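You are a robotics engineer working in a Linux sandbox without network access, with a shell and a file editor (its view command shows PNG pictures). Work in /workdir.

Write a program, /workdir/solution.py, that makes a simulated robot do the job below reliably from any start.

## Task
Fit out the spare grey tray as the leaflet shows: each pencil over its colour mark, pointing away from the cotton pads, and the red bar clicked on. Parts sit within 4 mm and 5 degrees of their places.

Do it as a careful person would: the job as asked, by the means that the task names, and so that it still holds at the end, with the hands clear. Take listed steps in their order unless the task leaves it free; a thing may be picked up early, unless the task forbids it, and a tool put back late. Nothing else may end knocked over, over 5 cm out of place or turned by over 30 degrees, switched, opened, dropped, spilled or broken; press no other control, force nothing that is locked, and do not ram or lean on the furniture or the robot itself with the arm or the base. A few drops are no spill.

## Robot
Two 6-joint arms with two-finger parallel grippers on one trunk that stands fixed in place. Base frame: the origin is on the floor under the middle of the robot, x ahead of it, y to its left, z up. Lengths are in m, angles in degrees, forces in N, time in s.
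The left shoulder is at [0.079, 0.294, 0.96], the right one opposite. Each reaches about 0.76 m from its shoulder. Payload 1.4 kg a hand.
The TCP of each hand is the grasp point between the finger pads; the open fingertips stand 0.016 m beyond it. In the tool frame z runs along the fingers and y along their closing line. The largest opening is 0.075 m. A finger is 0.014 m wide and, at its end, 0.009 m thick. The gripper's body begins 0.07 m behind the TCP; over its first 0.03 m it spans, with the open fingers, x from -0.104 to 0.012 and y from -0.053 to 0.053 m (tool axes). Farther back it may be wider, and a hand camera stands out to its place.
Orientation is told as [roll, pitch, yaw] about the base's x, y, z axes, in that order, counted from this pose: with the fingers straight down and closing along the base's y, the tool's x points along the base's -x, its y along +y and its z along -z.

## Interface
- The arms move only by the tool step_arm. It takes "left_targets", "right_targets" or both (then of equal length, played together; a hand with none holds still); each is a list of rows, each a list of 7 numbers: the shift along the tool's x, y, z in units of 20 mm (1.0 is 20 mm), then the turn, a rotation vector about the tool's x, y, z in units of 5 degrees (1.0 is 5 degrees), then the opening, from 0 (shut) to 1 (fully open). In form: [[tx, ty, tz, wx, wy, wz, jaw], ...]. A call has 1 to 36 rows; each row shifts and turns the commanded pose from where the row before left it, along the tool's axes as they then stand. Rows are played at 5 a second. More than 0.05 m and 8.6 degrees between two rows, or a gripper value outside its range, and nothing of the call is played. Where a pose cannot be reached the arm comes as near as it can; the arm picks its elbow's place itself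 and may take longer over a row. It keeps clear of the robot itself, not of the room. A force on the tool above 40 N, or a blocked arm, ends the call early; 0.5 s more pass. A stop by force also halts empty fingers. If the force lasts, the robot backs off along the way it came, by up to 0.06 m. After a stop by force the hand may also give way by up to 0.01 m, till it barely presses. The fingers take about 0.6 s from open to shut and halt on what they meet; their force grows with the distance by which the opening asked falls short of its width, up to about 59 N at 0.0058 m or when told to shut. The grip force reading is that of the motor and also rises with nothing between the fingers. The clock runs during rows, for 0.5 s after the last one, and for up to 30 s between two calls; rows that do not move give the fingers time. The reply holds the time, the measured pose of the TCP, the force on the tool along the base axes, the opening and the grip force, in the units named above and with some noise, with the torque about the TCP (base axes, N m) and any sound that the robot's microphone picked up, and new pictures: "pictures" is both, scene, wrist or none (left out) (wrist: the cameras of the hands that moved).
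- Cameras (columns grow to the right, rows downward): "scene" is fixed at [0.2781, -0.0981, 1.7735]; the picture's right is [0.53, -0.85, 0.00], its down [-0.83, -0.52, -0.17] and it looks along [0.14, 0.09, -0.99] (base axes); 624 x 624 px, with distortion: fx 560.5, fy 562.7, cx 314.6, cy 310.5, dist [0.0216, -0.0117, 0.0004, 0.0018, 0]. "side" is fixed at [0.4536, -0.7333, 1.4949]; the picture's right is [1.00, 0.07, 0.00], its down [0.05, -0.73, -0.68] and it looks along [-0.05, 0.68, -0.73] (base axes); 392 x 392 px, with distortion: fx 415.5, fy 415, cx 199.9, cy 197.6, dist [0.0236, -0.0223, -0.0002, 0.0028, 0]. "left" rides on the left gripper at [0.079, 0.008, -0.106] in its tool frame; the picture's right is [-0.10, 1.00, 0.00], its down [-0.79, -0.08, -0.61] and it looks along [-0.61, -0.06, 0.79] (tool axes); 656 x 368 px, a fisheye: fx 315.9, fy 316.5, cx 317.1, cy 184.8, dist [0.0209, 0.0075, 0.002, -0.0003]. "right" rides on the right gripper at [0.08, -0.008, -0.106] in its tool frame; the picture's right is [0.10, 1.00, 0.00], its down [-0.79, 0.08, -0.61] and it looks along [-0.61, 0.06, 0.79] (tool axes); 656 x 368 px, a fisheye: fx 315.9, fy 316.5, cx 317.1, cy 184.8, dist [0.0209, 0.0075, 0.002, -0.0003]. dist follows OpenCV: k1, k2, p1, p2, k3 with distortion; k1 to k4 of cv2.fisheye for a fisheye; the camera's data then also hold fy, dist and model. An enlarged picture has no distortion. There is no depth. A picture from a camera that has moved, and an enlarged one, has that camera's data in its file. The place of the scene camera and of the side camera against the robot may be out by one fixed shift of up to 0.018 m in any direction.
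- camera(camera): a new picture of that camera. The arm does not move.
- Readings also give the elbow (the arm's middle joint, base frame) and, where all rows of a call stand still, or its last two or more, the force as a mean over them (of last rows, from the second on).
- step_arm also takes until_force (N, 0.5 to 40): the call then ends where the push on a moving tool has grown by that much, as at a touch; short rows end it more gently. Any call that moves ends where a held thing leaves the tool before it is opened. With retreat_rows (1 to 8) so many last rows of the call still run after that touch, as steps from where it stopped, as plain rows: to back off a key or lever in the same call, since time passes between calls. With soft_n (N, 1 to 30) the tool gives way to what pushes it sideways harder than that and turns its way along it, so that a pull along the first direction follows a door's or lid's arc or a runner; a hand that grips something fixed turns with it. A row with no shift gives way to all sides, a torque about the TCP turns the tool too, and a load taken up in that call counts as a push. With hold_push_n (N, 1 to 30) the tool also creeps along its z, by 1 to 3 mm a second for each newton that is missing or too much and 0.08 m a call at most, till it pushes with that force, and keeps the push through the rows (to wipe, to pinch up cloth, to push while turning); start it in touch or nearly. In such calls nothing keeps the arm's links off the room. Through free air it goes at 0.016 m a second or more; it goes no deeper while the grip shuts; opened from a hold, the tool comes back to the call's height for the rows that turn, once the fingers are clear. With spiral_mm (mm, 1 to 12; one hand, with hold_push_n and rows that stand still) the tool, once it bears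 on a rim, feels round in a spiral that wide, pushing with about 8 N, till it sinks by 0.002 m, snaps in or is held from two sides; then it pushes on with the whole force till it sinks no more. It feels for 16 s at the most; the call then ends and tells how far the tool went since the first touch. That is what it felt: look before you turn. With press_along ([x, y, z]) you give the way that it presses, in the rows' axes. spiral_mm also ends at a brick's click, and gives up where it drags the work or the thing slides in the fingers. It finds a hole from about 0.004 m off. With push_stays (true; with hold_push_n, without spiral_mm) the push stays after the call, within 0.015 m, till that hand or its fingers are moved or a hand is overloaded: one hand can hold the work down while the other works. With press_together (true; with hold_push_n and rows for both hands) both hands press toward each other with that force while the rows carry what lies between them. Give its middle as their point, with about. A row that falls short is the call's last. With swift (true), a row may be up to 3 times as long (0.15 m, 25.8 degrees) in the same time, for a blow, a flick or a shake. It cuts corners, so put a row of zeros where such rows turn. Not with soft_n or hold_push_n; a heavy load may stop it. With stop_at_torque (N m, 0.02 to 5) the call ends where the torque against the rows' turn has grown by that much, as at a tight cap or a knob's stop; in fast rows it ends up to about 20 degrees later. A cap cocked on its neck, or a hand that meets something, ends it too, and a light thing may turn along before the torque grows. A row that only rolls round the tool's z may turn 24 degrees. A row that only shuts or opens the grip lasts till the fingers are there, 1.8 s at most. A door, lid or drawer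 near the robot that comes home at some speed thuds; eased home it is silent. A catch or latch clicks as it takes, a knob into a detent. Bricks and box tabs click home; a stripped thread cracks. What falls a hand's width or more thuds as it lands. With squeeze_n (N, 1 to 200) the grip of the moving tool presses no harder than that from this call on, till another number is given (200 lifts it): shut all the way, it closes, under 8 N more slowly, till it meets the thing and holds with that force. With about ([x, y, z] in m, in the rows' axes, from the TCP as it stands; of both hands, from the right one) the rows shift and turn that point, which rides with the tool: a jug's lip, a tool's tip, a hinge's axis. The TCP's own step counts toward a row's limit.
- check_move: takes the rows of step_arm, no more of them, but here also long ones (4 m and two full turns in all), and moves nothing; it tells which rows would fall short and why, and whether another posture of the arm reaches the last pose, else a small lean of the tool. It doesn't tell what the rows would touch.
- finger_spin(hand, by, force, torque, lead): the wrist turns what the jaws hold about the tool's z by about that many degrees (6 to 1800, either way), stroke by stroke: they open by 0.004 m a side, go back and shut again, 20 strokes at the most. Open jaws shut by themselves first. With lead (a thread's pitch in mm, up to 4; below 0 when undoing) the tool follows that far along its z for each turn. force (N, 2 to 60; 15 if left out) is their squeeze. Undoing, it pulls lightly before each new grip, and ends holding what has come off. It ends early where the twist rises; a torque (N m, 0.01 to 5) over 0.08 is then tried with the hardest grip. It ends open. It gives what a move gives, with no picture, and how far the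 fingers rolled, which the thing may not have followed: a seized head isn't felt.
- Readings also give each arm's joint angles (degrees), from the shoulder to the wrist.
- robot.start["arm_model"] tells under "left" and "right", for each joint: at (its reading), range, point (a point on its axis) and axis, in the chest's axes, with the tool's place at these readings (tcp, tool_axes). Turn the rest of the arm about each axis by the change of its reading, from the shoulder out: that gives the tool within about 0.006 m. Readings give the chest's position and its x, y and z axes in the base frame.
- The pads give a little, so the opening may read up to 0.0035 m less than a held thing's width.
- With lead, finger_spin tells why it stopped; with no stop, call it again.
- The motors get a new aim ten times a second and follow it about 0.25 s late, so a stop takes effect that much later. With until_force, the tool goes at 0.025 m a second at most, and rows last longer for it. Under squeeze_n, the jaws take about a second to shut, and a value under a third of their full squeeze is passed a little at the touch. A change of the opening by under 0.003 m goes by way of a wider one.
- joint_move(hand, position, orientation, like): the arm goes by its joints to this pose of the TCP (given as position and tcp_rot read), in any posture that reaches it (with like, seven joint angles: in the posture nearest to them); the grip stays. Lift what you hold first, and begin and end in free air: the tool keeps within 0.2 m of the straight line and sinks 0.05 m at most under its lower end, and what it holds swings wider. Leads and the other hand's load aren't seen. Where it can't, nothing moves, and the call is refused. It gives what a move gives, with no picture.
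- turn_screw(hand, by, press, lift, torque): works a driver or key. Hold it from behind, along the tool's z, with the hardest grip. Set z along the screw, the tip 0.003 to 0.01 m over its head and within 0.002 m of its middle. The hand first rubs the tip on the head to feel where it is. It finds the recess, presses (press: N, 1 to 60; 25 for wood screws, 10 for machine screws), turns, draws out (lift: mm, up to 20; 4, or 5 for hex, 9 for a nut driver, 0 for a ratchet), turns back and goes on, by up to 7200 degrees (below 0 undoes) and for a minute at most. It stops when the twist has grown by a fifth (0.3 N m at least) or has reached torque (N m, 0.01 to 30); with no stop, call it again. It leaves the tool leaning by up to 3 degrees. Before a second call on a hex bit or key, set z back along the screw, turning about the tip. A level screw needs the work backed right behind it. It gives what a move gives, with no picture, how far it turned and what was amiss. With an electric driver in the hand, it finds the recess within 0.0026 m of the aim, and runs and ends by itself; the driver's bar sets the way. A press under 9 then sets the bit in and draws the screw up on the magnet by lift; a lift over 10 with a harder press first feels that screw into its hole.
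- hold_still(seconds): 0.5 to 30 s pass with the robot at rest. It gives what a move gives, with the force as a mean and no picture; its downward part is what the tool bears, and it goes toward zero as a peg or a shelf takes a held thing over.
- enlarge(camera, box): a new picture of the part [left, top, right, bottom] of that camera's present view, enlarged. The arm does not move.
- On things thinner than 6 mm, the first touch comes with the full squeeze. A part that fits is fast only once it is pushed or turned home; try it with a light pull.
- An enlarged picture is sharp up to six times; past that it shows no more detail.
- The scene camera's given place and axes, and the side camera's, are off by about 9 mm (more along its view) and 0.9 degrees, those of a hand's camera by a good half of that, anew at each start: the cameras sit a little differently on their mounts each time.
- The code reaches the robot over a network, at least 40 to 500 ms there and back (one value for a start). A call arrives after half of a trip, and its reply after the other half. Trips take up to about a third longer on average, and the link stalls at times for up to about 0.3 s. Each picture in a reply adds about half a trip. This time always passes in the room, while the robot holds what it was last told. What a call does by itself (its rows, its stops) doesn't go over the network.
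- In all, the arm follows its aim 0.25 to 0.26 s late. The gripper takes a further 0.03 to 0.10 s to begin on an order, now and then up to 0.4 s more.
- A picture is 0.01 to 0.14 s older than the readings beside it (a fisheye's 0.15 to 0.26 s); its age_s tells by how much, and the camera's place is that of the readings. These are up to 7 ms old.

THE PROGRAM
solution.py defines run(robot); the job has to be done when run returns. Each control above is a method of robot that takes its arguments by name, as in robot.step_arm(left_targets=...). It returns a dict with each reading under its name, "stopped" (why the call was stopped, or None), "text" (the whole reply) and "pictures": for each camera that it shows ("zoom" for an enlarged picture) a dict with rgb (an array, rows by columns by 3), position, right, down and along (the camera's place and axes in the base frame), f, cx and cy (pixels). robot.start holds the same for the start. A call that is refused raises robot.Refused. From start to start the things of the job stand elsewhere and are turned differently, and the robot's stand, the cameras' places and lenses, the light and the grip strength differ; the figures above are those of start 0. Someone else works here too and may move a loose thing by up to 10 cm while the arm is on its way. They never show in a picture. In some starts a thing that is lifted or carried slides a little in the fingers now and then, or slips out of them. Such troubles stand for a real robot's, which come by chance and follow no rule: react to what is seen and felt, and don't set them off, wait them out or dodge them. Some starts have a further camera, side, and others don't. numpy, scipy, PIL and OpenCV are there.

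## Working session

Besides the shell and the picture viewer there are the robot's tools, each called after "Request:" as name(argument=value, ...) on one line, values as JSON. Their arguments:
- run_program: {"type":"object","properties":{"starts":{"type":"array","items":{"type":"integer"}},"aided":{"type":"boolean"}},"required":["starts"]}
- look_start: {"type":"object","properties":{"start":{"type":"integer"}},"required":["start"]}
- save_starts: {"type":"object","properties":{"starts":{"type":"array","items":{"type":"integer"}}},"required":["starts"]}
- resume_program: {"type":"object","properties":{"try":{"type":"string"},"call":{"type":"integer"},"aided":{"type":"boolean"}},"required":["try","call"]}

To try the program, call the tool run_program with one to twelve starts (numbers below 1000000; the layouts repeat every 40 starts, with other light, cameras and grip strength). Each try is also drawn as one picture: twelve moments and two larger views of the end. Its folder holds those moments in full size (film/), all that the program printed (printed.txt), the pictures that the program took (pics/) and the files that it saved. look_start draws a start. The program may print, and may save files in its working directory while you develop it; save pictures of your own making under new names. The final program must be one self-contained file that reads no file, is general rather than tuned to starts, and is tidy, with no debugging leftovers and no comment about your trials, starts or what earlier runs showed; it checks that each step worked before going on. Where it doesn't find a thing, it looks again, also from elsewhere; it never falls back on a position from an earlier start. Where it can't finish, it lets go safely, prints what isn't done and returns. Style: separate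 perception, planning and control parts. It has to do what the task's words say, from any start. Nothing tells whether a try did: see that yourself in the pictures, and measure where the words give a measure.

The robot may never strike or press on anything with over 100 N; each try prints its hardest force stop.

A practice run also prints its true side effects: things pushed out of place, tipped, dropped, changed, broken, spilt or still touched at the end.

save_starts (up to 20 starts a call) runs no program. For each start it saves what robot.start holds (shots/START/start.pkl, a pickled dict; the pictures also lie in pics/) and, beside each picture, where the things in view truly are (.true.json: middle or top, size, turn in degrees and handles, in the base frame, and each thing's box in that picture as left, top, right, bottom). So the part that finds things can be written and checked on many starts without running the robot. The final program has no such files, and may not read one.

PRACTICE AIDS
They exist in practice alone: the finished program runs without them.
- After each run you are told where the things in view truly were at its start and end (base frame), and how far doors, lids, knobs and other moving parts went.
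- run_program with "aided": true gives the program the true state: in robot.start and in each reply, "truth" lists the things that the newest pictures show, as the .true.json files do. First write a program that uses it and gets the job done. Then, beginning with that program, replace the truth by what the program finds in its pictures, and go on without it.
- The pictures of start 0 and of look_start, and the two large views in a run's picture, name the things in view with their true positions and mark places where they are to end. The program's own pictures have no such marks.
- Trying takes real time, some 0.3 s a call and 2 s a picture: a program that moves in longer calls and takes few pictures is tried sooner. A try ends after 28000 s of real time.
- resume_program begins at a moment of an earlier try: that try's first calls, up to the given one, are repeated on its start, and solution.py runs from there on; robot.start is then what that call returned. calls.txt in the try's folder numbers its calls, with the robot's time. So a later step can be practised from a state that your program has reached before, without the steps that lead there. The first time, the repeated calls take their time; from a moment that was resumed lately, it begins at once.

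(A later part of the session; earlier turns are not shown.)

```bash
cd /workdir && cat src/00_head.py src/10_geometry.py src/20_model.py src/21_parts.py
```

```text
import contextlib
import copy
import functools
import itertools
import math
from collections import namedtuple

import cv2
import numpy as np
from scipy import ndimage
from scipy.optimize import linprog
from scipy.sparse.csgraph import dijkstra
from scipy.spatial import ConvexHull, KDTree
from scipy.spatial.transform import Rotation
# ======================================================================
# Geometry: rigid poses (4 x 4, millimetres) and convex solids
# ======================================================================

X_AXIS, Y_AXIS, Z_AXIS = np.eye(3)


def unit(v):
    v = np.asarray(v, float)
    return v / (np.linalg.norm(v, axis=-1, keepdims=True) + 1e-12)


def pose(rotation=None, position=(0, 0, 0)):
    result = np.eye(4)
    if rotation is not None:
        result[:3, :3] = rotation
    result[:3, 3] = position
    return result


def shift(x=0.0, y=0.0, z=0.0):
    return pose(None, (x, y, z))


def rotation_of(vector):
    return cv2.Rodrigues(np.array(vector, float))[0]


def vector_of(rotation):
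    return Rotation.from_matrix(rotation[:3, :3]).as_rotvec()


def turn(axis, degrees):
    return pose(rotation_of(np.asarray(axis) * math.radians(degrees)))


def pivot(point, axis, degrees):
    return shift(*point) @ turn(axis, degrees) @ shift(*-np.asarray(point))


def inverse(t):
    return pose(t[:3, :3].T, -t[:3, :3].T @ t[:3, 3])


def carry(t, points):
    return np.asarray(points, float) @ t[:3, :3].T + t[:3, 3]


def nudge(step):
    """The pose of a small motion: a shift (mm), then a rotation vector (degrees)."""
    return pose(rotation_of(np.radians(step[3:])), step[:3])


def step_of(t):
    return np.r_[t[:3, 3], np.degrees(vector_of(t))]


def adjoint(t):
    """Turns small motions in the frame that `t` places into small motions in the outer frame."""
    rotation = t[:3, :3]
    lever = np.cross(t[:3, 3], rotation.T).T * math.radians(1)
    return np.block([[rotation, lever], [np.zeros((3, 3)), rotation]])


def gap(a, b):
    """Distance (mm) and angle (degrees) between two poses."""
    step = step_of(inverse(a) @ b)
    return np.linalg.norm(step[:3]), np.linalg.norm(step[3:])


def blend(a, b, share):
    rotation = a[:3, :3] @ rotation_of(vector_of(a[:3, :3].T @ b[:3, :3]) * share)
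    return pose(rotation, a[:3, 3] + (b[:3, 3] - a[:3, 3]) * share)


def between(a, b, distance, angle):
    """Poses from after `a` up to `b`, in even steps no longer than a distance and an angle."""
    count = int(max(np.divide(gap(a, b), (distance, angle)))) + 1
    return [blend(a, b, (k + 1) / count) for k in range(count)]


def heading(direction):
    return math.degrees(math.atan2(direction[1], direction[0]))


def wrap(degrees, period=360.0):
    return (degrees + period / 2) % period - period / 2


def levelled(t):
    """A pose like `t` whose x is level and whose roll about it is a whole quarter turn."""
    line = shift(*t[:3, 3]) @ turn(Z_AXIS, heading(t[:3, 0]))
    return min((line @ turn(X_AXIS, roll) for roll in (0, 90, -90, 180)), key=lambda p: gap(p, t)[1])


class Solid:
    """A convex body of one material. With `sharp` off, its edges are not used in fits."""

    def __init__(self, corners, material, sharp=True):
        corners = np.asarray(corners, float)
        hull = ConvexHull(corners)
        _, first, face = np.unique(np.round(hull.equations, 4) + 0.0, axis=0,
                                   return_index=True, return_inverse=True)
        face = face.ravel()
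        edges = {}
        for i, (simplex, beside) in enumerate(zip(hull.simplices, hull.neighbors)):
            for k in range(3):
                if sharp and face[i] != face[beside[k]]:
                    edges[tuple(sorted(np.delete(simplex, k)))] = face[i], face[beside[k]]
        self.material = material
        self.corners = corners[hull.vertices]
        self.planes = hull.equations[first]
        self.middles = np.array([corners[hull.simplices[face == k]].mean((0, 1)) for k in range(len(first))])
        self.edges = corners[np.array(list(edges), int).reshape(-1, 2)]
        self.sides = np.array(list(edges.values()), int).reshape(-1, 2)

    def at(self, t):
        other = copy.copy(self)
        other.corners, other.middles, other.edges = (carry(t, p) for p in (self.corners, self.middles, self.edges))
        other.planes = self.planes @ inverse(t)
        return other


def box(x, y, z, material, sharp=True):
    return Solid(list(itertools.product(x, y, z)), material, sharp)


def prism(outline, axis, span, material, sharp=True):
    """An outline, given in the two other coordinates, drawn out along an axis."""
    return Solid([np.insert(np.array(p, float), axis, s) for p in outline for s in span],
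                 material, sharp)


def placed(solids, t):
    return [s.at(t) for s in solids]


def wire(solids, spacing):
    """Points along the edges of solids."""
    points = [np.linspace(a, b, int(np.linalg.norm(b - a) / spacing) + 2) for s in solids for a, b in s.edges]
    return np.unique(np.vstack(points).round(3), axis=0)


def cast(solids, origin, directions):
    """For each ray: the index of the first solid hit (-1: none), its range and its normal."""
    count = len(directions)
    index, ranges, normals = np.full(count, -1), np.full(count, np.inf), np.zeros((count, 3))
    origin = np.asarray(origin, float)
    for i, solid in enumerate(solids):
        middle = (solid.corners.min(0) + solid.corners.max(0)) / 2
        radius2 = ((solid.corners - middle) ** 2).sum(1).max()
        offset = middle - origin
        near = np.flatnonzero(offset @ offset - (directions @ offset) ** 2 <= radius2)
        if not len(near):
            continue
        rate = solid.planes[:, :3] @ directions[near].T
        rate[np.abs(rate) < 1e-9] = 1e-9
        reach = -(solid.planes[:, :3] @ origin + solid.planes[:, 3])[:, None] / rate
        entries = np.where(rate < 0, reach, -np.inf)
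        entry, leave = entries.max(0), np.where(rate > 0, reach, np.inf).min(0)
        hit = (entry < leave) & (entry > 0) & (entry < ranges[near])
        rays = near[hit]
        index[rays], ranges[rays] = i, entry[hit]
        normals[rays] = solid.planes[entries[:, hit].argmax(0), :3]
    return index, ranges, normals


def clearance(solids, points):
    """How far each point lies outside the nearest solid (a lower bound; negative inside)."""
    result = np.full(len(points), np.inf)
    low, high = points.min(0) - 40, points.max(0) + 40
    for solid in solids:
        if (solid.corners.min(0) < high).all() and (solid.corners.max(0) > low).all():
            result = np.minimum(result, (solid.planes[:, :3] @ points.T
                                         + solid.planes[:, 3:]).max(0))
    return result
# ======================================================================
# Models: the board, the tray, the parts and the hand
#
# The board's frame has its origin on the board under the tray's middle, x across the tray
# (from the red mark to the pink one), y along it (from the marks to the pads) and z up.
# A part's frame has its origin in the part's middle, x along it and z up as it is to sit.
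# ======================================================================

UNKNOWN = "unknown"
COLOURS = ("red", "orange", "yellow", "green", "turquoise", "blue", "purple", "pink")
TONES = {name: np.log(np.array(rgb) + 8.0) for name, rgb in {
    "wood": (165, 140, 95), "table": (163, 157, 136), "backdrop": (150, 140, 115),
    "floor": (101, 91, 74), "wall": (100, 93, 79), "rim": (127, 122, 109), "rail": (130, 100, 65),
    "red": (188, 54, 49), "orange": (230, 114, 38), "yellow": (235, 197, 40),
    "green": (78, 161, 59), "turquoise": (49, 163, 145), "blue": (54, 79, 157),
    "purple": (124, 66, 128), "pink": (240, 145, 160), "cedar": (228, 165, 110),
    "divider": (212, 202, 172), "rest": (54, 51, 44), "bar": (172, 60, 47),
    "pads": (220, 210, 181), "pink eraser": (220, 129, 112), "green eraser": (120, 165, 111),
    "band": (205, 155, 80), "finger": (65, 61, 52)}.items()}
SIDE_SHADE, SHEEN = 0.5, math.log(240)
GROUNDS = ("wood", "table", "floor")
CREASED = ("rail", "wall", "divider", "pads", "pink eraser", "green eraser")

BOARD_HEIGHT, CHEST_FRONT = 748.0, 160.0
BOARD_X, BOARD_Y, TABLE_Z = (-85, 255), (-305, 375), -8.0
WORK_X, WORK_Y = (-115, 340), (-410, 480)
DRAG_X, DRAG_Y = (-95, 305), (-385, 530)
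FLOOR_Z, RIB_Z, RIM_Z = 4.1, 10.0, 30.0
TRAY_HALF = (67.0, 151.0)
PITCH = 15.5
DIVIDER_Y, REST_Y, BAR_Y, PENCIL_Y = 38.5, (-5.0, -105.0), -55.0, -58.0
RACK_X, RACK_Y, RACK_Z = -48.0 + 38.0 * np.arange(8), 275.0, 18.8
DIVIDER_STAND = (175.0, 120.0)
PENCIL_RADIUS, PAINT = 3.55, (-87.5, 69.0)
FINGERTIP, FULL_OPENING = 16.0, 75.0
CHEST = [box((-200, CHEST_FRONT), (-430, 430), (845, 919), UNKNOWN, False)]  # in the base frame


def rod(axis, span, centre, radii, material, sides=12, sharp=True):
    angles = np.arange(sides) * 2 * np.pi / sides
    return Solid([np.insert(np.array(centre) + r * np.array([math.cos(a), math.sin(a)]), axis, s)
                  for a in angles for s, r in zip(span, radii)], material, sharp)


def notched(span, notches, depth, heights, width, material):
    """A rail along x with V notches in its top."""
    low, high = heights
    solids = [box(span, width, (low, high - depth), material)]
    for a, b in zip([None] + list(notches), list(notches) + [None]):
        left = [(span[0], high - depth), (span[0], high)] if a is None else [(a, high - depth), (a + depth, high)]
        right = [(span[1], high - depth), (span[1], high)] if b is None else [(b, high - depth), (b - depth, high)]
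        solids.append(prism(left + right, 1, width, material))
    return solids


def mark_x(colour):
    return (COLOURS.index(colour) - 3.5) * PITCH


def board_solids():
    solids = [box(BOARD_X, BOARD_Y, (TABLE_Z, 0), "wood"),
              box((-105, 345), (-400, 600), (-40, TABLE_Z), "table", False)]
    for s in (-1, 1):
        for t in (-1, 1):
            solids.append(box((s * 71, s * 77), (t * 135, t * 161), (0, 7), "rail"))
            solids.append(box((s * 51, s * 77), (t * 155, t * 161), (0, 7), "rail"))
        for y, half, top in ((-10, 3.4, 5.5), (55, 3.4, 5.5), (DIVIDER_STAND[1], 1.9, 8.2)):
            solids.append(box((145, 205), (y + s * half, y + s * (half + 4)), (0, top), "rail"))
    for y in (RACK_Y - 45, RACK_Y + 45):
        solids += notched((-65, 235), RACK_X, 7, (0, 20.8), (y - 4, y + 4), "rail")
    return solids


def tray_solids():
    wx, wy = TRAY_HALF
    solids = [box((-wx, wx), (-wy, wy), (0, FLOOR_Z), "floor", False)]
    for colour in COLOURS:
        x = (mark_x(colour) - 4, mark_x(colour) + 4)
        solids.append(box(x, (-146, -122), (FLOOR_Z, FLOOR_Z + 0.1), colour))
        solids.append(box(x, (-wy, -wy + 0.3), (5, 27), colour))
    for s in (-1, 1):
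        solids.append(box((s * wx, s * (wx + 2.1)), (-149, 149), (0, 28.5), "wall"))
        solids.append(box((-65, 65), (s * wy, s * (wy + 2)), (0, 28.5), "wall"))
        solids.append(rod(1, (-149, 149), (s * 68.65, 28.9), (1.3, 1.3), "rim"))
        solids.append(rod(0, (-65, 65), (s * 152.6, 28.9), (1.3, 1.3), "rim"))
        for t in (-1, 1):
            solids.append(box((s * 65, s * 70.3), (t * 149, t * 154.3), (0, 30.3), UNKNOWN, False))
            solids.append(box((s * 69, s * 73), (BAR_Y + t * 7.7, BAR_Y + t * 10.7), (16, 30), UNKNOWN, False))
        for y, half, top in ((DIVIDER_Y, 5, 28), (REST_Y[0], 6.4, 20), (REST_Y[1], 6.4, 20)):
            solids.append(box((s * 62, s * wx), (y - half, y + half), (0, top), UNKNOWN, False))
    ribs = [((x - 1.5, x + 1.5), (52, 142)) for x in (-2.5, 1.9, 53.1)]
    ribs += [((-60, -10), (y - 1.5, y + 1.5)) for y in (61, 91.7, 105.3, 135.7)]
    return solids + [box(x, y, (0, RIB_Z), "wall", False) for x, y in ribs]


def surroundings():
    """What the hand must keep clear of besides: the table top and the leaning leaflet."""
    return [box((-400, 700), (-700, 900), (-60, TABLE_Z), "table", False),
            prism([(345, TABLE_Z), (520, 327), (600, 327), (600, TABLE_Z)], 1, (-450, 420), UNKNOWN, False)]


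def block(size, material):
    return [box(*((-s / 2, s / 2) for s in size), material)]


def pads_solids():
    return block((95.2, 43.2, 24.4), "pads") + block((2.5, 44, 25), "band")


def pencil_solids(colour):
    r = PENCIL_RADIUS
    return [rod(0, PAINT, (0, 0), (r, r), colour, 16),
            rod(0, (PAINT[1], 81), (0, 0), (r, 1.6), "cedar", 8),
            rod(0, (81, 87.3), (0, 0), (1.6, 0.3), colour, 8)]


def rest_solids():
    return notched((-66.3, 66.3), [mark_x(c) for c in COLOURS], 6.9, (-8.8, 8.8), (-3, 3), "rest")


def bar_solids():
    solids = [box((-73.5, 73.5), (-7, 7), (-3.1, -0.6), "bar"),
              box((-24, 24), (-4, 4), (-0.6, 11.4), "bar"),
              box((-58.7, 58.7), (-5, 5), (-9.3, -3.1), "bar")]
    return solids + [prism([(s * 73.5, -3.1), (s * 70.6, -3.1), (s * 70.6, -9.5), (s * 72.5, -11.4),
                            (s * 73.5, -11.4)], 1, (-7, 7), "bar") for s in (-1, 1)]


def finger_solids(opening, material="finger"):
    """The two fingers in the tool's frame."""
    sections = [(FINGERTIP, 6.5, -6.5, 0.1, 2.95, 2.95), (-11.1, 6.4, -28.5, 0.78, 7.9, 4.0),
                (-50.0, 7.0, -65.7, 4.2, 24.0, 10.0)]
    return [Solid([(x, side * (opening / 2 + y), z) for z, front, back, inner, outer, rear in pair
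                   for x, y in ((front, inner), (back, inner), (front, outer), (back, rear))], material)
            for side in (-1, 1) for pair in (sections[:2], sections[1:])]


def hand_solids(opening):
    """The room that a hand takes up, in the tool's frame: its fingers, in steps from the tips, and all the rest."""
    fingers = [box((back, 7), (side * opening / 2, side * (opening / 2 + thickness)), z, UNKNOWN)
               for z, back, thickness in (((2.5, FINGERTIP), -7, 9), ((-14, 2.5), -30.5, 9.5),
                                          ((-35, -14), -51, 18), ((-70, -35), -88, 25)) for side in (-1, 1)]
    body = [box((-104, 12), (-53, 53), (-100, -70), UNKNOWN), box((-85, 0), (-40, 40), (-250, -100), UNKNOWN),
            box((0, 70), (-14, 14), (-130, -104), UNKNOWN), box((64, 96), (-24, 24), (-126, -92), UNKNOWN)]
    return fingers, body


@functools.lru_cache(maxsize=None)
def hand_points(opening):
    """Points on the fingers and on the rest of a hand, for an opening in whole millimetres."""
    fingers, body = hand_solids(opening)
    steps = [points[points[:, 2] == points[:, 2].max()] for points in (wire([s], 2.5) for s in fingers[2:])]
    return np.vstack([wire(fingers[:2], 3.0), *steps]), wire(body, 14)


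def hand_mask(opening):
    """What of the hand may hide things from its camera, with a margin."""
    solids = [box((-104, 16), (-opening / 2 - 30, opening / 2 + 30), (-75, -49), UNKNOWN, False),
              box((-104, 16), (-56, 56), (-130, -62), UNKNOWN, False)]
    for finger in finger_solids(opening):
        grown = finger.corners[:, None] + 0.8 * np.array(list(itertools.product((-1, 1), repeat=3)))
        solids.append(Solid(grown.reshape(-1, 3), UNKNOWN, False))
    return solids
class Part:
    """A thing to fit: its shape, its place in the tray, and where it is believed to be.

    `rolls` are the turns about its long axis in which it can lie, `twins` the turns that leave it
    looking the same, `repeats` the shifts along it that nearly do, and `bite` how far below its top
    the fingertips take it. It is `seated` while notches or slots hold it true. It has no `pose` while
    it is held or lost. `tried` lists the grasps that it has been taken with. It is `fitted` once it
    has been seen in its place, or else `left` as near to it as it can be brought.
    """

    TOLERANCE = np.array([3.3, 4.5])

    def __init__(self, name, kind, material, solids, goal, rolls, twins, bite):
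        self.name, self.kind, self.material, self.solids = name, kind, material, solids
        self.goal, self.rolls, self.twins, self.bite = goal, rolls, twins, bite
        self.points = wire(solids, 4.0)
        self.half = np.abs(self.points).max(0)
        self.repeats = PITCH * np.array([-1, 1, -2, 2] if material == "rest" else [])
        self.pose, self.tried = None, []
        self.seated = self.fitted = self.left = False

    def lies(self):
        """The ways in which it can lie along a given line."""
        ends = (0, 180) if self.kind == "pencil" else (0,)
        return [turn(Z_AXIS, end) @ turn(X_AXIS, roll) for end in ends for roll in self.rolls]

    def upright(self, t):
        """The same pose, named so that the part's z points as far up as it can."""
        if self.kind == "pencil":
            return t @ turn(X_AXIS, math.degrees(math.atan2(-t[2, 1], t[2, 2])))
        return max((t @ twin for twin in self.twins), key=lambda p: round(p[2, 2], 3))

    def sits(self, t, leniency=1.0):
        """Tells whether a pose is near enough to the part's place, below which it cannot truly be."""
        if t is None:
            return False
        t = shift(z=max(self.goal[2, 3] - t[2, 3], 0)) @ self.upright(t)
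        return any(np.all(gap(self.goal, t @ twin) < leniency * self.TOLERANCE) for twin in self.twins)

    def homed(self, t):
        """The guess, if it is worth one, that a wall seen at about a pose has dropped into its slots."""
        offset = inverse(self.goal) @ t
        near = np.hypot(*offset[:2, 3]) < 25 and abs(offset[0, 0]) > 0.95
        return [(self.goal, lying_spread(self.goal, 1.5, 0.6, 1.0, 1.0))] if near and self.kind == "wall" else []

    def seen_at(self, t):
        """Takes note of the pose that the part shows in at its place, or that it does not (None)."""
        self.fitted = self.sits(t)
        self.seated = self.fitted and self.kind != "block"
        self.pose = self.pose if t is None else self.upright(t)
        if self.seated:
            self.pose = self.goal @ shift(carry(inverse(self.goal), t[:3, 3])[0] * (self.kind == "pencil"))


def parts_in_order():
    """The parts in the order of the leaflet's steps."""
    reversible = [np.eye(4), turn(Z_AXIS, 180)]
    even = reversible + [turn(X_AXIS, 180), turn(Y_AXIS, 180)]
    any_roll = (0, 90, -90, 180)
    parts = [Part("divider", "wall", "divider", block((132.6, 3, 26), "divider"),
                  shift(0, DIVIDER_Y, FLOOR_Z + 13), (0, 90), even, 13.0)]
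    parts += [Part(name + " pencil rest", "wall", "rest", rest_solids(), shift(0, y, FLOOR_Z + 8.8),
                   any_roll, reversible, 14.5) for name, y in zip(("first", "second"), REST_Y)]
    parts += [Part(colour + " pencil", "pencil", colour, pencil_solids(colour),
                   shift(mark_x(colour), PENCIL_Y, 19.7) @ turn(Z_AXIS, -90), (0,), [np.eye(4)], 7.3)
              for colour in reversed(COLOURS)]
    parts.append(Part("cotton pads", "block", "pads", pads_solids(),
                      shift(27.5, 97, FLOOR_Z + 12.2) @ turn(Z_AXIS, 90), (0, 90), even, 14.0))
    parts += [Part(name, "block", name, block((55.6, 23.6, 14.8), name), shift(-35, y, FLOOR_Z + 7.2),
                   (0, 90), even, 6.5) for name, y in (("green eraser", 76.5), ("pink eraser", 120.5))]
    parts.append(Part("red bar", "bar", "bar", bar_solids(), shift(0, BAR_Y, 33.1), any_roll, reversible, 8.0))
    return parts


class World:
    """The board with all that is known to lie on it or beside it."""

    def __init__(self):
        self.board, self.tray, self.parts = board_solids(), tray_solids(), parts_in_order()

    def shapes(self, wanted):
        """The solids of the wanted ones among the parts that lie at a known place."""
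        return [s for p in self.parts if p.pose is not None and wanted(p) for s in placed(p.solids, p.pose)]

    def solids(self, without=None):
        return self.board + self.tray + self.shapes(lambda part: part is not without)

    def obstacles(self, without=None):
        """What a hand has to keep clear of. The fingertips may just touch the ground."""
        return [s.at(shift(z=-2.5)) if s.material in GROUNDS else s for s in self.solids(without) + surroundings()]

    def resting(self, part, level):
        """The pose in which a part, let down from a level pose, comes to lie on what is under it."""
        along, across = level[:3, 0], np.cross(Z_AXIS, level[:3, 0])
        width = np.abs(across @ level[:3, :3]) @ part.half
        u, v = (a.ravel() for a in np.meshgrid(np.linspace(-1, 1, 61) * (part.half[0] - 0.7),
                                               np.array([-1, 0, 1]) * max(width - 1.2, 0.3)))
        offsets = u[:, None] * along + v[:, None] * across
        over = turn(along, 180)
        belly = height_at(placed(part.solids, over @ pose(level[:3, :3])), carry(over, offsets))
        solids, points = self.solids(part), level[:3, 3] + offsets
        leeway = (-0.7, 0.7) if part.kind == "pencil" else (-2, -1, 0, 1, 2)
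        ground = np.min([height_at(solids, points + side * across) for side in leeway], 0)
        needed = (np.maximum(ground, TABLE_Z) + belly).clip(-100)
        answer = linprog([1, 1, 1, 0.3 * width, 0.3 * width], -np.column_stack([np.ones_like(u), u, -u, v, -v]),
                         -needed, bounds=[(None, None)] + [(0, 0.5)] * 4).x
        pitch, roll = np.arctan([answer[1] - answer[2], answer[3] - answer[4]])
        rotation = rotation_of(along * roll * (width > 10) - across * pitch)
        return pose(rotation @ level[:3, :3], [*level[:2, 3], answer[0]])

    def lying(self, part, level):
        """Where a part lies near a level pose, and how unsure that is (in the part's frame)."""
        guess = self.resting(part, level)
        covariance = lying_spread(guess, 4, 0.9, 1.3, 3)
        for x, y in ((5, 0), (-5, 0), (0, 4), (0, -4)):
            other = self.resting(part, shift(*(x * level[:3, 0] + y * np.cross(Z_AXIS, level[:3, 0]))) @ level)
            other[:2, 3] = guess[:2, 3]
            step = step_of(inverse(guess) @ other)
            covariance += np.outer(step, step) / 4
        return guess, covariance


def lying_spread(t, level, height, tilt, yaw):
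    """The covariance, in its own frame, of a part that lies at pose `t`."""
    axes = np.kron(np.eye(2), t[:3, :3].T)
    return axes @ np.diag(np.array([level, level, height, tilt, tilt, yaw]) ** 2) @ axes.T


def height_at(solids, points):
    """The height of the topmost solid over each point; minus infinity where there is none."""
    eye = np.r_[points[:, :2].mean(0), 1e6]
    rays = unit(points * [1, 1, 0] - eye)
    return eye[2] + cast(solids, eye, rays)[1] * rays[:, 2]
```

```bash
cd /workdir && cat src/30_view.py src/31_fit.py src/32_locate.py
```

```text
# ======================================================================
# Perception: pictures and the fit of models to their edges
# ======================================================================

PIXEL_ORIGIN = 0.5
EDGE_NOISE = 0.6


class View:
    """One picture, its lens and its camera's pose: as read (`given`) and as found (`pose`)."""

    def __init__(self, picture):
        axes = np.column_stack([picture["right"], picture["down"], picture["along"]])
        u, _, vt = np.linalg.svd(axes)
        self.given = pose(u @ vt, np.array(picture["position"]) * 1000)
        self.pose = self.given
        self.rgb = np.asarray(picture["rgb"])
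        self.tone = np.log(self.rgb.astype(np.float32) + 8)
        self.size = np.array(self.rgb.shape[1::-1])
        self.focal = np.array([picture["f"], picture.get("fy", picture["f"])], float)
        self.centre = np.array([picture["cx"], picture["cy"]], float) - PIXEL_ORIGIN
        self.dist = np.array(picture.get("dist", [0] * 5), float)
        self.fisheye = picture.get("model") == "fisheye"

    def lens(self, points):
        """Pixels of points that are given in the camera's frame."""
        x, y, z = np.moveaxis(points, -1, 0)
        k = self.dist
        if self.fisheye:
            r = np.hypot(x, y) + 1e-9
            a = np.arctan2(r, z)
            a2 = np.minimum(a * a, 2.5)
            scale = a * (1 + a2 * (k[0] + a2 * (k[1] + a2 * (k[2] + a2 * k[3])))) / r
            u, v = x * scale, y * scale
        else:
            z = np.maximum(z, 1e-3)
            x, y = x / z, y / z
            r2 = np.minimum(x * x + y * y, 1.5)
            scale = 1 + r2 * (k[0] + r2 * (k[1] + r2 * k[4]))
            u = x * scale + 2 * k[2] * x * y + k[3] * (r2 + 2 * x * x)
            v = y * scale + 2 * k[3] * x * y + k[2] * (r2 + 2 * y * y)
        return np.stack([u, v], -1) * self.focal + self.centre

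    def project(self, points):
        return self.lens(carry(inverse(self.pose), points))

    def rays(self, pixels):
        """Directions, in the frame of `pose`, in which pixels look."""
        flat = (pixels - self.centre) / self.focal
        for _ in range(4):
            if self.fisheye:
                a = np.linalg.norm(flat, axis=-1, keepdims=True)
                ray = np.concatenate([unit(flat) * np.sin(a), np.cos(a)], -1)
            else:
                ray = np.concatenate([flat, np.ones_like(flat[..., :1])], -1)
            flat = flat + 0.97 * (pixels - self.lens(ray)) / self.focal
        return unit(ray) @ self.pose[:3, :3].T

    def shows(self, pixels, margin=2):
        inside = ((pixels >= margin) & (pixels <= self.size - 1 - margin)).all(-1)
        if self.fisheye:
            inside &= np.linalg.norm((pixels - self.centre) / self.focal, axis=-1) < 1.06
        return inside

    def sample(self, pixels):
        """Log colours at a grid or a list of pixels."""
        grid = np.float32(pixels if pixels.ndim == 3 else pixels[None])
        tones = cv2.remap(self.tone, grid[..., 0], grid[..., 1], cv2.INTER_LINEAR,
                          borderMode=cv2.BORDER_REPLICATE)
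        return tones.reshape(pixels.shape[:-1] + (3,))
def tone_of(materials, normals):
    """The expected log colour of faces, up to the picture's own brightness and cast."""
    return np.array([TONES[m] for m in materials]) - SIDE_SHADE * (1 - normals[:, 2:].clip(0, 1))


def shade_split(tones):
    """Log colours as two hue values and a brightness that counts for less."""
    r, g, b = np.moveaxis(tones, -1, 0)
    return np.stack([(r - g) * 0.7, (r + g - 2 * b) * 0.41, (r + g + b) * 0.2], -1)


class Outline:
    """Points on those edges of a body at which a view should show a change of colour or shade."""

    def __init__(self, view, solids, body_pose, scenery, spacing=6.0):
        body = placed(solids, body_pose)
        eye = view.pose[:3, 3]
        points, tangents, inward, owners = self._edge_points(view, body, eye, spacing)
        pixels = view.project(points)
        along = unit(view.project(points + 0.2 * tangents) - pixels)
        normals = along[:, ::-1] * [1, -1]
        normals *= -np.sign(((view.project(points + 0.2 * inward) - pixels) * normals).sum(1))[:, None]

        everything = body + list(scenery)
        names = np.array([s.material for s in everything] + [UNKNOWN])
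        probes = pixels + np.array([-0.5, -1.6, 0.6, 2.0])[:, None, None] * normals
        index, ranges, faces = cast(everything, eye, view.rays(probes.reshape(-1, 2)))
        seen, ranges, faces = names[index].reshape(4, -1), ranges.reshape(4, -1), faces.reshape(4, -1, 3)
        own = np.linalg.norm(points - eye, axis=1)
        slack = 1.0 + 6 * own / view.focal[0]
        keep = ((seen[0] == names[owners]) & (seen[1] == seen[0]) & (seen[2] == seen[3])
                & (seen[0] != UNKNOWN) & (seen[2] != UNKNOWN)
                & ((seen[2] != seen[0]) | np.isin(seen[0], CREASED))
                & (np.abs(ranges[0] - own) < 3 * slack) & (ranges[2] > own - slack))
        contrast = np.zeros((len(points), 3))
        if keep.any():
            contrast[keep] = shade_split(tone_of(seen[3][keep], faces[3][keep])
                                         - tone_of(seen[1][keep], faces[1][keep]))
        keep &= np.linalg.norm(contrast, axis=1) > 0.11
        self.view, self.normals, self.contrast = view, normals[keep], contrast[keep]
        self.tolerance = 1.0 + 0.25 * view.focal[0] / own[keep]
        self.points, self.materials = carry(inverse(body_pose), points[keep]), seen[0][keep]
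        self.faint = (seen[2] == seen[0])[keep]

    @staticmethod
    def _edge_points(view, body, eye, spacing):
        """Evenly spaced points on outlines and creases, their tangents, and the way into a face."""
        rows = []
        for i, solid in enumerate(body):
            if len(solid.edges):
                facing = solid.planes[:, :3] @ eye + solid.planes[:, 3] > 0
                front = facing[solid.sides]
                light = solid.planes[solid.sides, 2].clip(0, 1)
                creases = front.all(1) & (np.ptp(light, axis=1) > 0.5)
                useful = (front.sum(1) == 1) | creases
                lit = solid.sides[np.arange(len(front)), (front * (1 + light)).argmax(1)]
                rows.append((solid.edges[useful], solid.middles[lit[useful]], np.full(useful.sum(), i)))
        edges, middles, owners = map(np.concatenate, zip(*rows))
        shares = np.linspace(0, 1, 13)
        spans = edges[:, 1] - edges[:, 0]
        track = view.project(edges[:, :1] + shares[:, None] * spans[:, None])
        run = np.linalg.norm(np.diff(track, axis=1), axis=2).clip(1e-6, 400)
        run = np.cumsum(np.pad(run, ((0, 0), (1, 0))), axis=1)
        which, places = [np.zeros(0, int)], [np.zeros(0)]
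        for k in np.flatnonzero((run[:, -1] > 3) & view.shows(track, -60).any(1)):
            count = max(1, int(run[k, -1] / spacing))
            places.append(np.interp((np.arange(count) + 0.5) / count * run[k, -1], run[k], shares))
            which.append(np.full(count, k))
        which, places = np.concatenate(which), np.concatenate(places)
        points = edges[which, 0] + places[:, None] * spans[which]
        inside = view.shows(view.project(points), 4)
        points, which = points[inside], which[inside]
        return points, unit(spans[which]), unit(middles[which] - points), owners[which]

    def search(self, pixels, reach):
        """Offsets along the normals to the edges that look as expected, and which were found."""
        steps = np.arange(-math.ceil(reach) - 3, math.ceil(reach) + 3.1, 0.5)
        along = self.normals[:, ::-1] * [1, -1]
        line = pixels[:, None] + steps[None, :, None] * self.normals[:, None]
        tones = sum(self.view.sample(line + k * along[:, None]) for k in (-1.2, 0, 1.2)) / 3
        before = (tones[:, 1:-11] + tones[:, 2:-10] + tones[:, 3:-9]) / 3
        after = (tones[:, 11:-1] + tones[:, 10:-2] + tones[:, 9:-3]) / 3
        change = shade_split(after - before)
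        size = np.linalg.norm(self.contrast, axis=1)[:, None]
        match = (change * self.contrast[:, None]).sum(2) / size
        stray = np.sqrt(np.maximum((change ** 2).sum(2) - match ** 2, 0))
        score = (np.minimum(match, size + 0.1 * match) - 0.25 * (match - 1.8 * size).clip(0, 2 * size)
                 - 0.5 * stray) / size
        rows = np.arange(len(pixels))
        best = (score * (1 - 0.3 * (steps[6:-6] / (reach + 1)) ** 2)).argmax(1)
        colours = np.exp(tones)
        direction = unit(np.exp(after[rows, best]) - np.exp(before[rows, best]))
        slope = ((colours[:, 2:] - colours[:, :-2]) * direction[:, None]).sum(2)
        window = best[:, None] + 5 + np.arange(-3, 4)
        peak = window[rows, slope[rows[:, None], window].argmax(1)]
        window = peak[:, None] + np.arange(-2, 3)
        weight = np.maximum(slope[rows[:, None], window] - 0.4 * slope[rows, peak][:, None], 0) + 1e-9
        offsets = (weight * steps[window + 1]).sum(1) / weight.sum(1)
        found = (score[rows, best] > np.minimum(0.22, 0.08 / size[:, 0])) & (match[rows, best] > 0.05)
        found &= self.view.shows(pixels, 3)
        return offsets, found


class Fit:
    """A body's pose fitted to its edges in some views.

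    `spread` (6 x k) holds the small motions, in the body's frame, that the guess may be out by.
    `share` is the part of the edge points that lie on an edge of the picture after the fit;
    a crease, which the light may hide, does not count against it.
    """

    def __init__(self, views, solids, guess, spread, scenery, reach):
        self.guess, self.spread, self.pose = guess, np.asarray(spread, float), guess
        self.state = np.zeros(self.spread.shape[1])
        self.information = np.eye(len(self.state))
        self.share, self.count, self.missed = 0.0, 0, 0
        drawn = None
        for limit in self._reaches(reach):
            if drawn is None or self._moved(drawn) > 1.5:
                self.outlines = [Outline(v, solids, self.pose, scenery) for v in views]
                self.outlines = [o for o in self.outlines if len(o.points)]
                drawn = self.pose
            if not self.outlines:
                return
            self._improve(limit)

    @staticmethod
    def _reaches(reach):
        while reach > 3:
            yield reach
            reach *= 0.6
        yield from (3, 2.5)

    def _moved(self, drawn):
        return np.percentile(np.linalg.norm(self._pixels(self.pose) - self._pixels(drawn), axis=1), 90)

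    def _pixels(self, t):
        return np.concatenate([o.view.project(carry(t, o.points)) for o in self.outlines])

    def _pose_at(self, state):
        return self.guess @ nudge(self.spread @ state)

    def _improve(self, reach):
        normals = np.concatenate([o.normals for o in self.outlines])
        pixels = self._pixels(self.pose)
        searches = [o.search(o.view.project(carry(self.pose, o.points)), reach) for o in self.outlines]
        offsets, found = map(np.concatenate, zip(*searches))
        slopes = np.stack([((self._pixels(self._pose_at(self.state + 0.01 * e)) - pixels)
                            * normals).sum(1) / 0.01 for e in np.eye(len(self.state))], 1)
        _, group, sizes = np.unique(np.concatenate([o.materials for o in self.outlines]),
                                    return_inverse=True, return_counts=True)
        trust = found / (1 + sizes[group] / 70) / (EDGE_NOISE + 0.15 * reach) ** 2
        step = np.zeros_like(self.state)
        for scale in np.geomspace(max(reach * 0.7, 1.0), max(reach * 0.25, 0.6), 6):
            weights = trust / (1 + ((offsets - slopes @ step) / scale) ** 2) ** 2
            self.information = slopes.T @ (weights[:, None] * slopes) + np.eye(len(step))
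            step = np.linalg.solve(self.information, slopes.T @ (weights * offsets) - self.state)
        self.state = self.state + step
        self.pose = self._pose_at(self.state)
        tolerance = np.concatenate([o.tolerance for o in self.outlines])
        self.matched = found & (np.abs(offsets - slopes @ step) < tolerance)
        self.count = self.matched.sum()
        self.missed = (~self.matched & ~np.concatenate([o.faint for o in self.outlines])).sum()
        self.share = self.count / max(self.count + self.missed, 1)
class CameraFix:
    """A camera's pose in the board's frame, from the known things that its views show.

    `guess` and `covariance` (small motions in the camera's frame) tell what is known before;
    `riders` are things that move with the camera, in its frame.
    """

    def __init__(self, views, solids, guess, covariance, riders=(), reach=8.0):
        for view in views:
            view.pose = guess
        spread = -adjoint(guess) @ np.linalg.cholesky(covariance)
        fit = Fit(views, solids, np.eye(4), spread, placed(riders, guess), reach)
        self.pose = inverse(fit.pose) @ guess
        self.share, self.count, self.missed = fit.share, fit.count, fit.missed
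        back = np.linalg.inv(np.linalg.cholesky(covariance))
        self.information = back.T @ (fit.information - np.eye(6)) @ back
        for view in views:
            view.pose = self.pose


def silhouette(view, solids):
    """The pixels of a view that some solids cover."""
    columns, rows = view.size
    grid = np.stack(np.meshgrid(np.arange(0.0, columns, 4), np.arange(0.0, rows, 4)), -1)
    covered = cast(solids, view.pose[:3, 3], view.rays(grid.reshape(-1, 2)))[0] >= 0
    covered = ndimage.binary_dilation(covered.reshape(grid.shape[:2]))
    return np.kron(covered, np.ones((4, 4), bool))[:rows, :columns]


def overhead(view, frame, xs, ys, z, hidden):
    """A picture's log colours on a level grid (rows along y), and where the picture shows it."""
    grid = np.stack(np.broadcast_arrays(xs[None], ys[:, None], z), -1)
    pixels = view.project(carry(frame, grid))
    shown = view.shows(pixels)
    columns, rows = np.int32(pixels[shown]).T
    shown[shown] = ~hidden[rows, columns]
    return view.sample(pixels), shown


def match_board(view, solids, yaws, reach, blinds=()):
    """Poses of a camera, best first, at which its picture lies best on the board's pattern.

    They are sought from the view's present pose, turned by `yaws` and shifted by up to `reach`.
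    """
    cell = 4.0
    xs, ys = (np.arange(low - 12, high + 12, cell) for low, high in (BOARD_X, BOARD_Y))
    eye = np.array([0, 0, 1e5])
    grid = np.stack(np.broadcast_arrays(xs[None], ys[:, None], 0), -1).reshape(-1, 3)
    tones = np.array([TONES.get(s.material, TONES["wall"]) for s in solids])[cast(solids, eye, unit(grid - eye))[0]]
    pattern = cv2.GaussianBlur(np.float32(shade_split(tones).reshape(len(ys), len(xs), 3)), (0, 0), 0.7)
    wide_xs, wide_ys = (np.arange(v[0] - reach, v[-1] + reach, cell) for v in (xs, ys))
    hidden = silhouette(view, blinds)
    guesses = []
    for yaw in yaws:
        tones, shown = overhead(view, turn(Z_AXIS, yaw), wide_xs, wide_ys, 0, hidden)
        picture = np.float32(shade_split(tones))
        picture[~shown] = picture[shown].mean(0) if shown.any() else 0
        scores = cv2.matchTemplate(picture, pattern, cv2.TM_CCOEFF_NORMED)
        _, score, _, (column, row) = cv2.minMaxLoc(scores)
        board = turn(Z_AXIS, yaw) @ shift(wide_xs[column] - xs[0], wide_ys[row] - ys[0])
        guesses.append((score, inverse(board) @ view.pose))
    return [guess for _, guess in sorted(guesses, key=lambda g: -g[0])[:4]]


def fit_mount(views, lens, opening):
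    """A hand camera's pose on the tool, from the fingers in its views; None if they do not show."""
    scenery = [box((-3000, 3000), (-3000, 3000), (300, 310), "backdrop", False),
               box((-310, -300), (-3000, 3000), (-3000, 3000), "backdrop", False),
               box((-104, 14), (-80, 80), (-110, -54), UNKNOWN, False)]
    views = [copy.copy(view) for view in views]
    for view in views:
        view.pose = lens
    fingers, spread = finger_solids(opening), np.diag([4, 4, 4, 1, 1, 1])
    rough = max((Fit([view], fingers, np.eye(4), spread, scenery, 35) for view in views), key=lambda f: f.share)
    fit = Fit(views, fingers, rough.pose, spread, scenery, 6)
    return inverse(fit.pose) @ lens if fit.share > 0.55 else None
```

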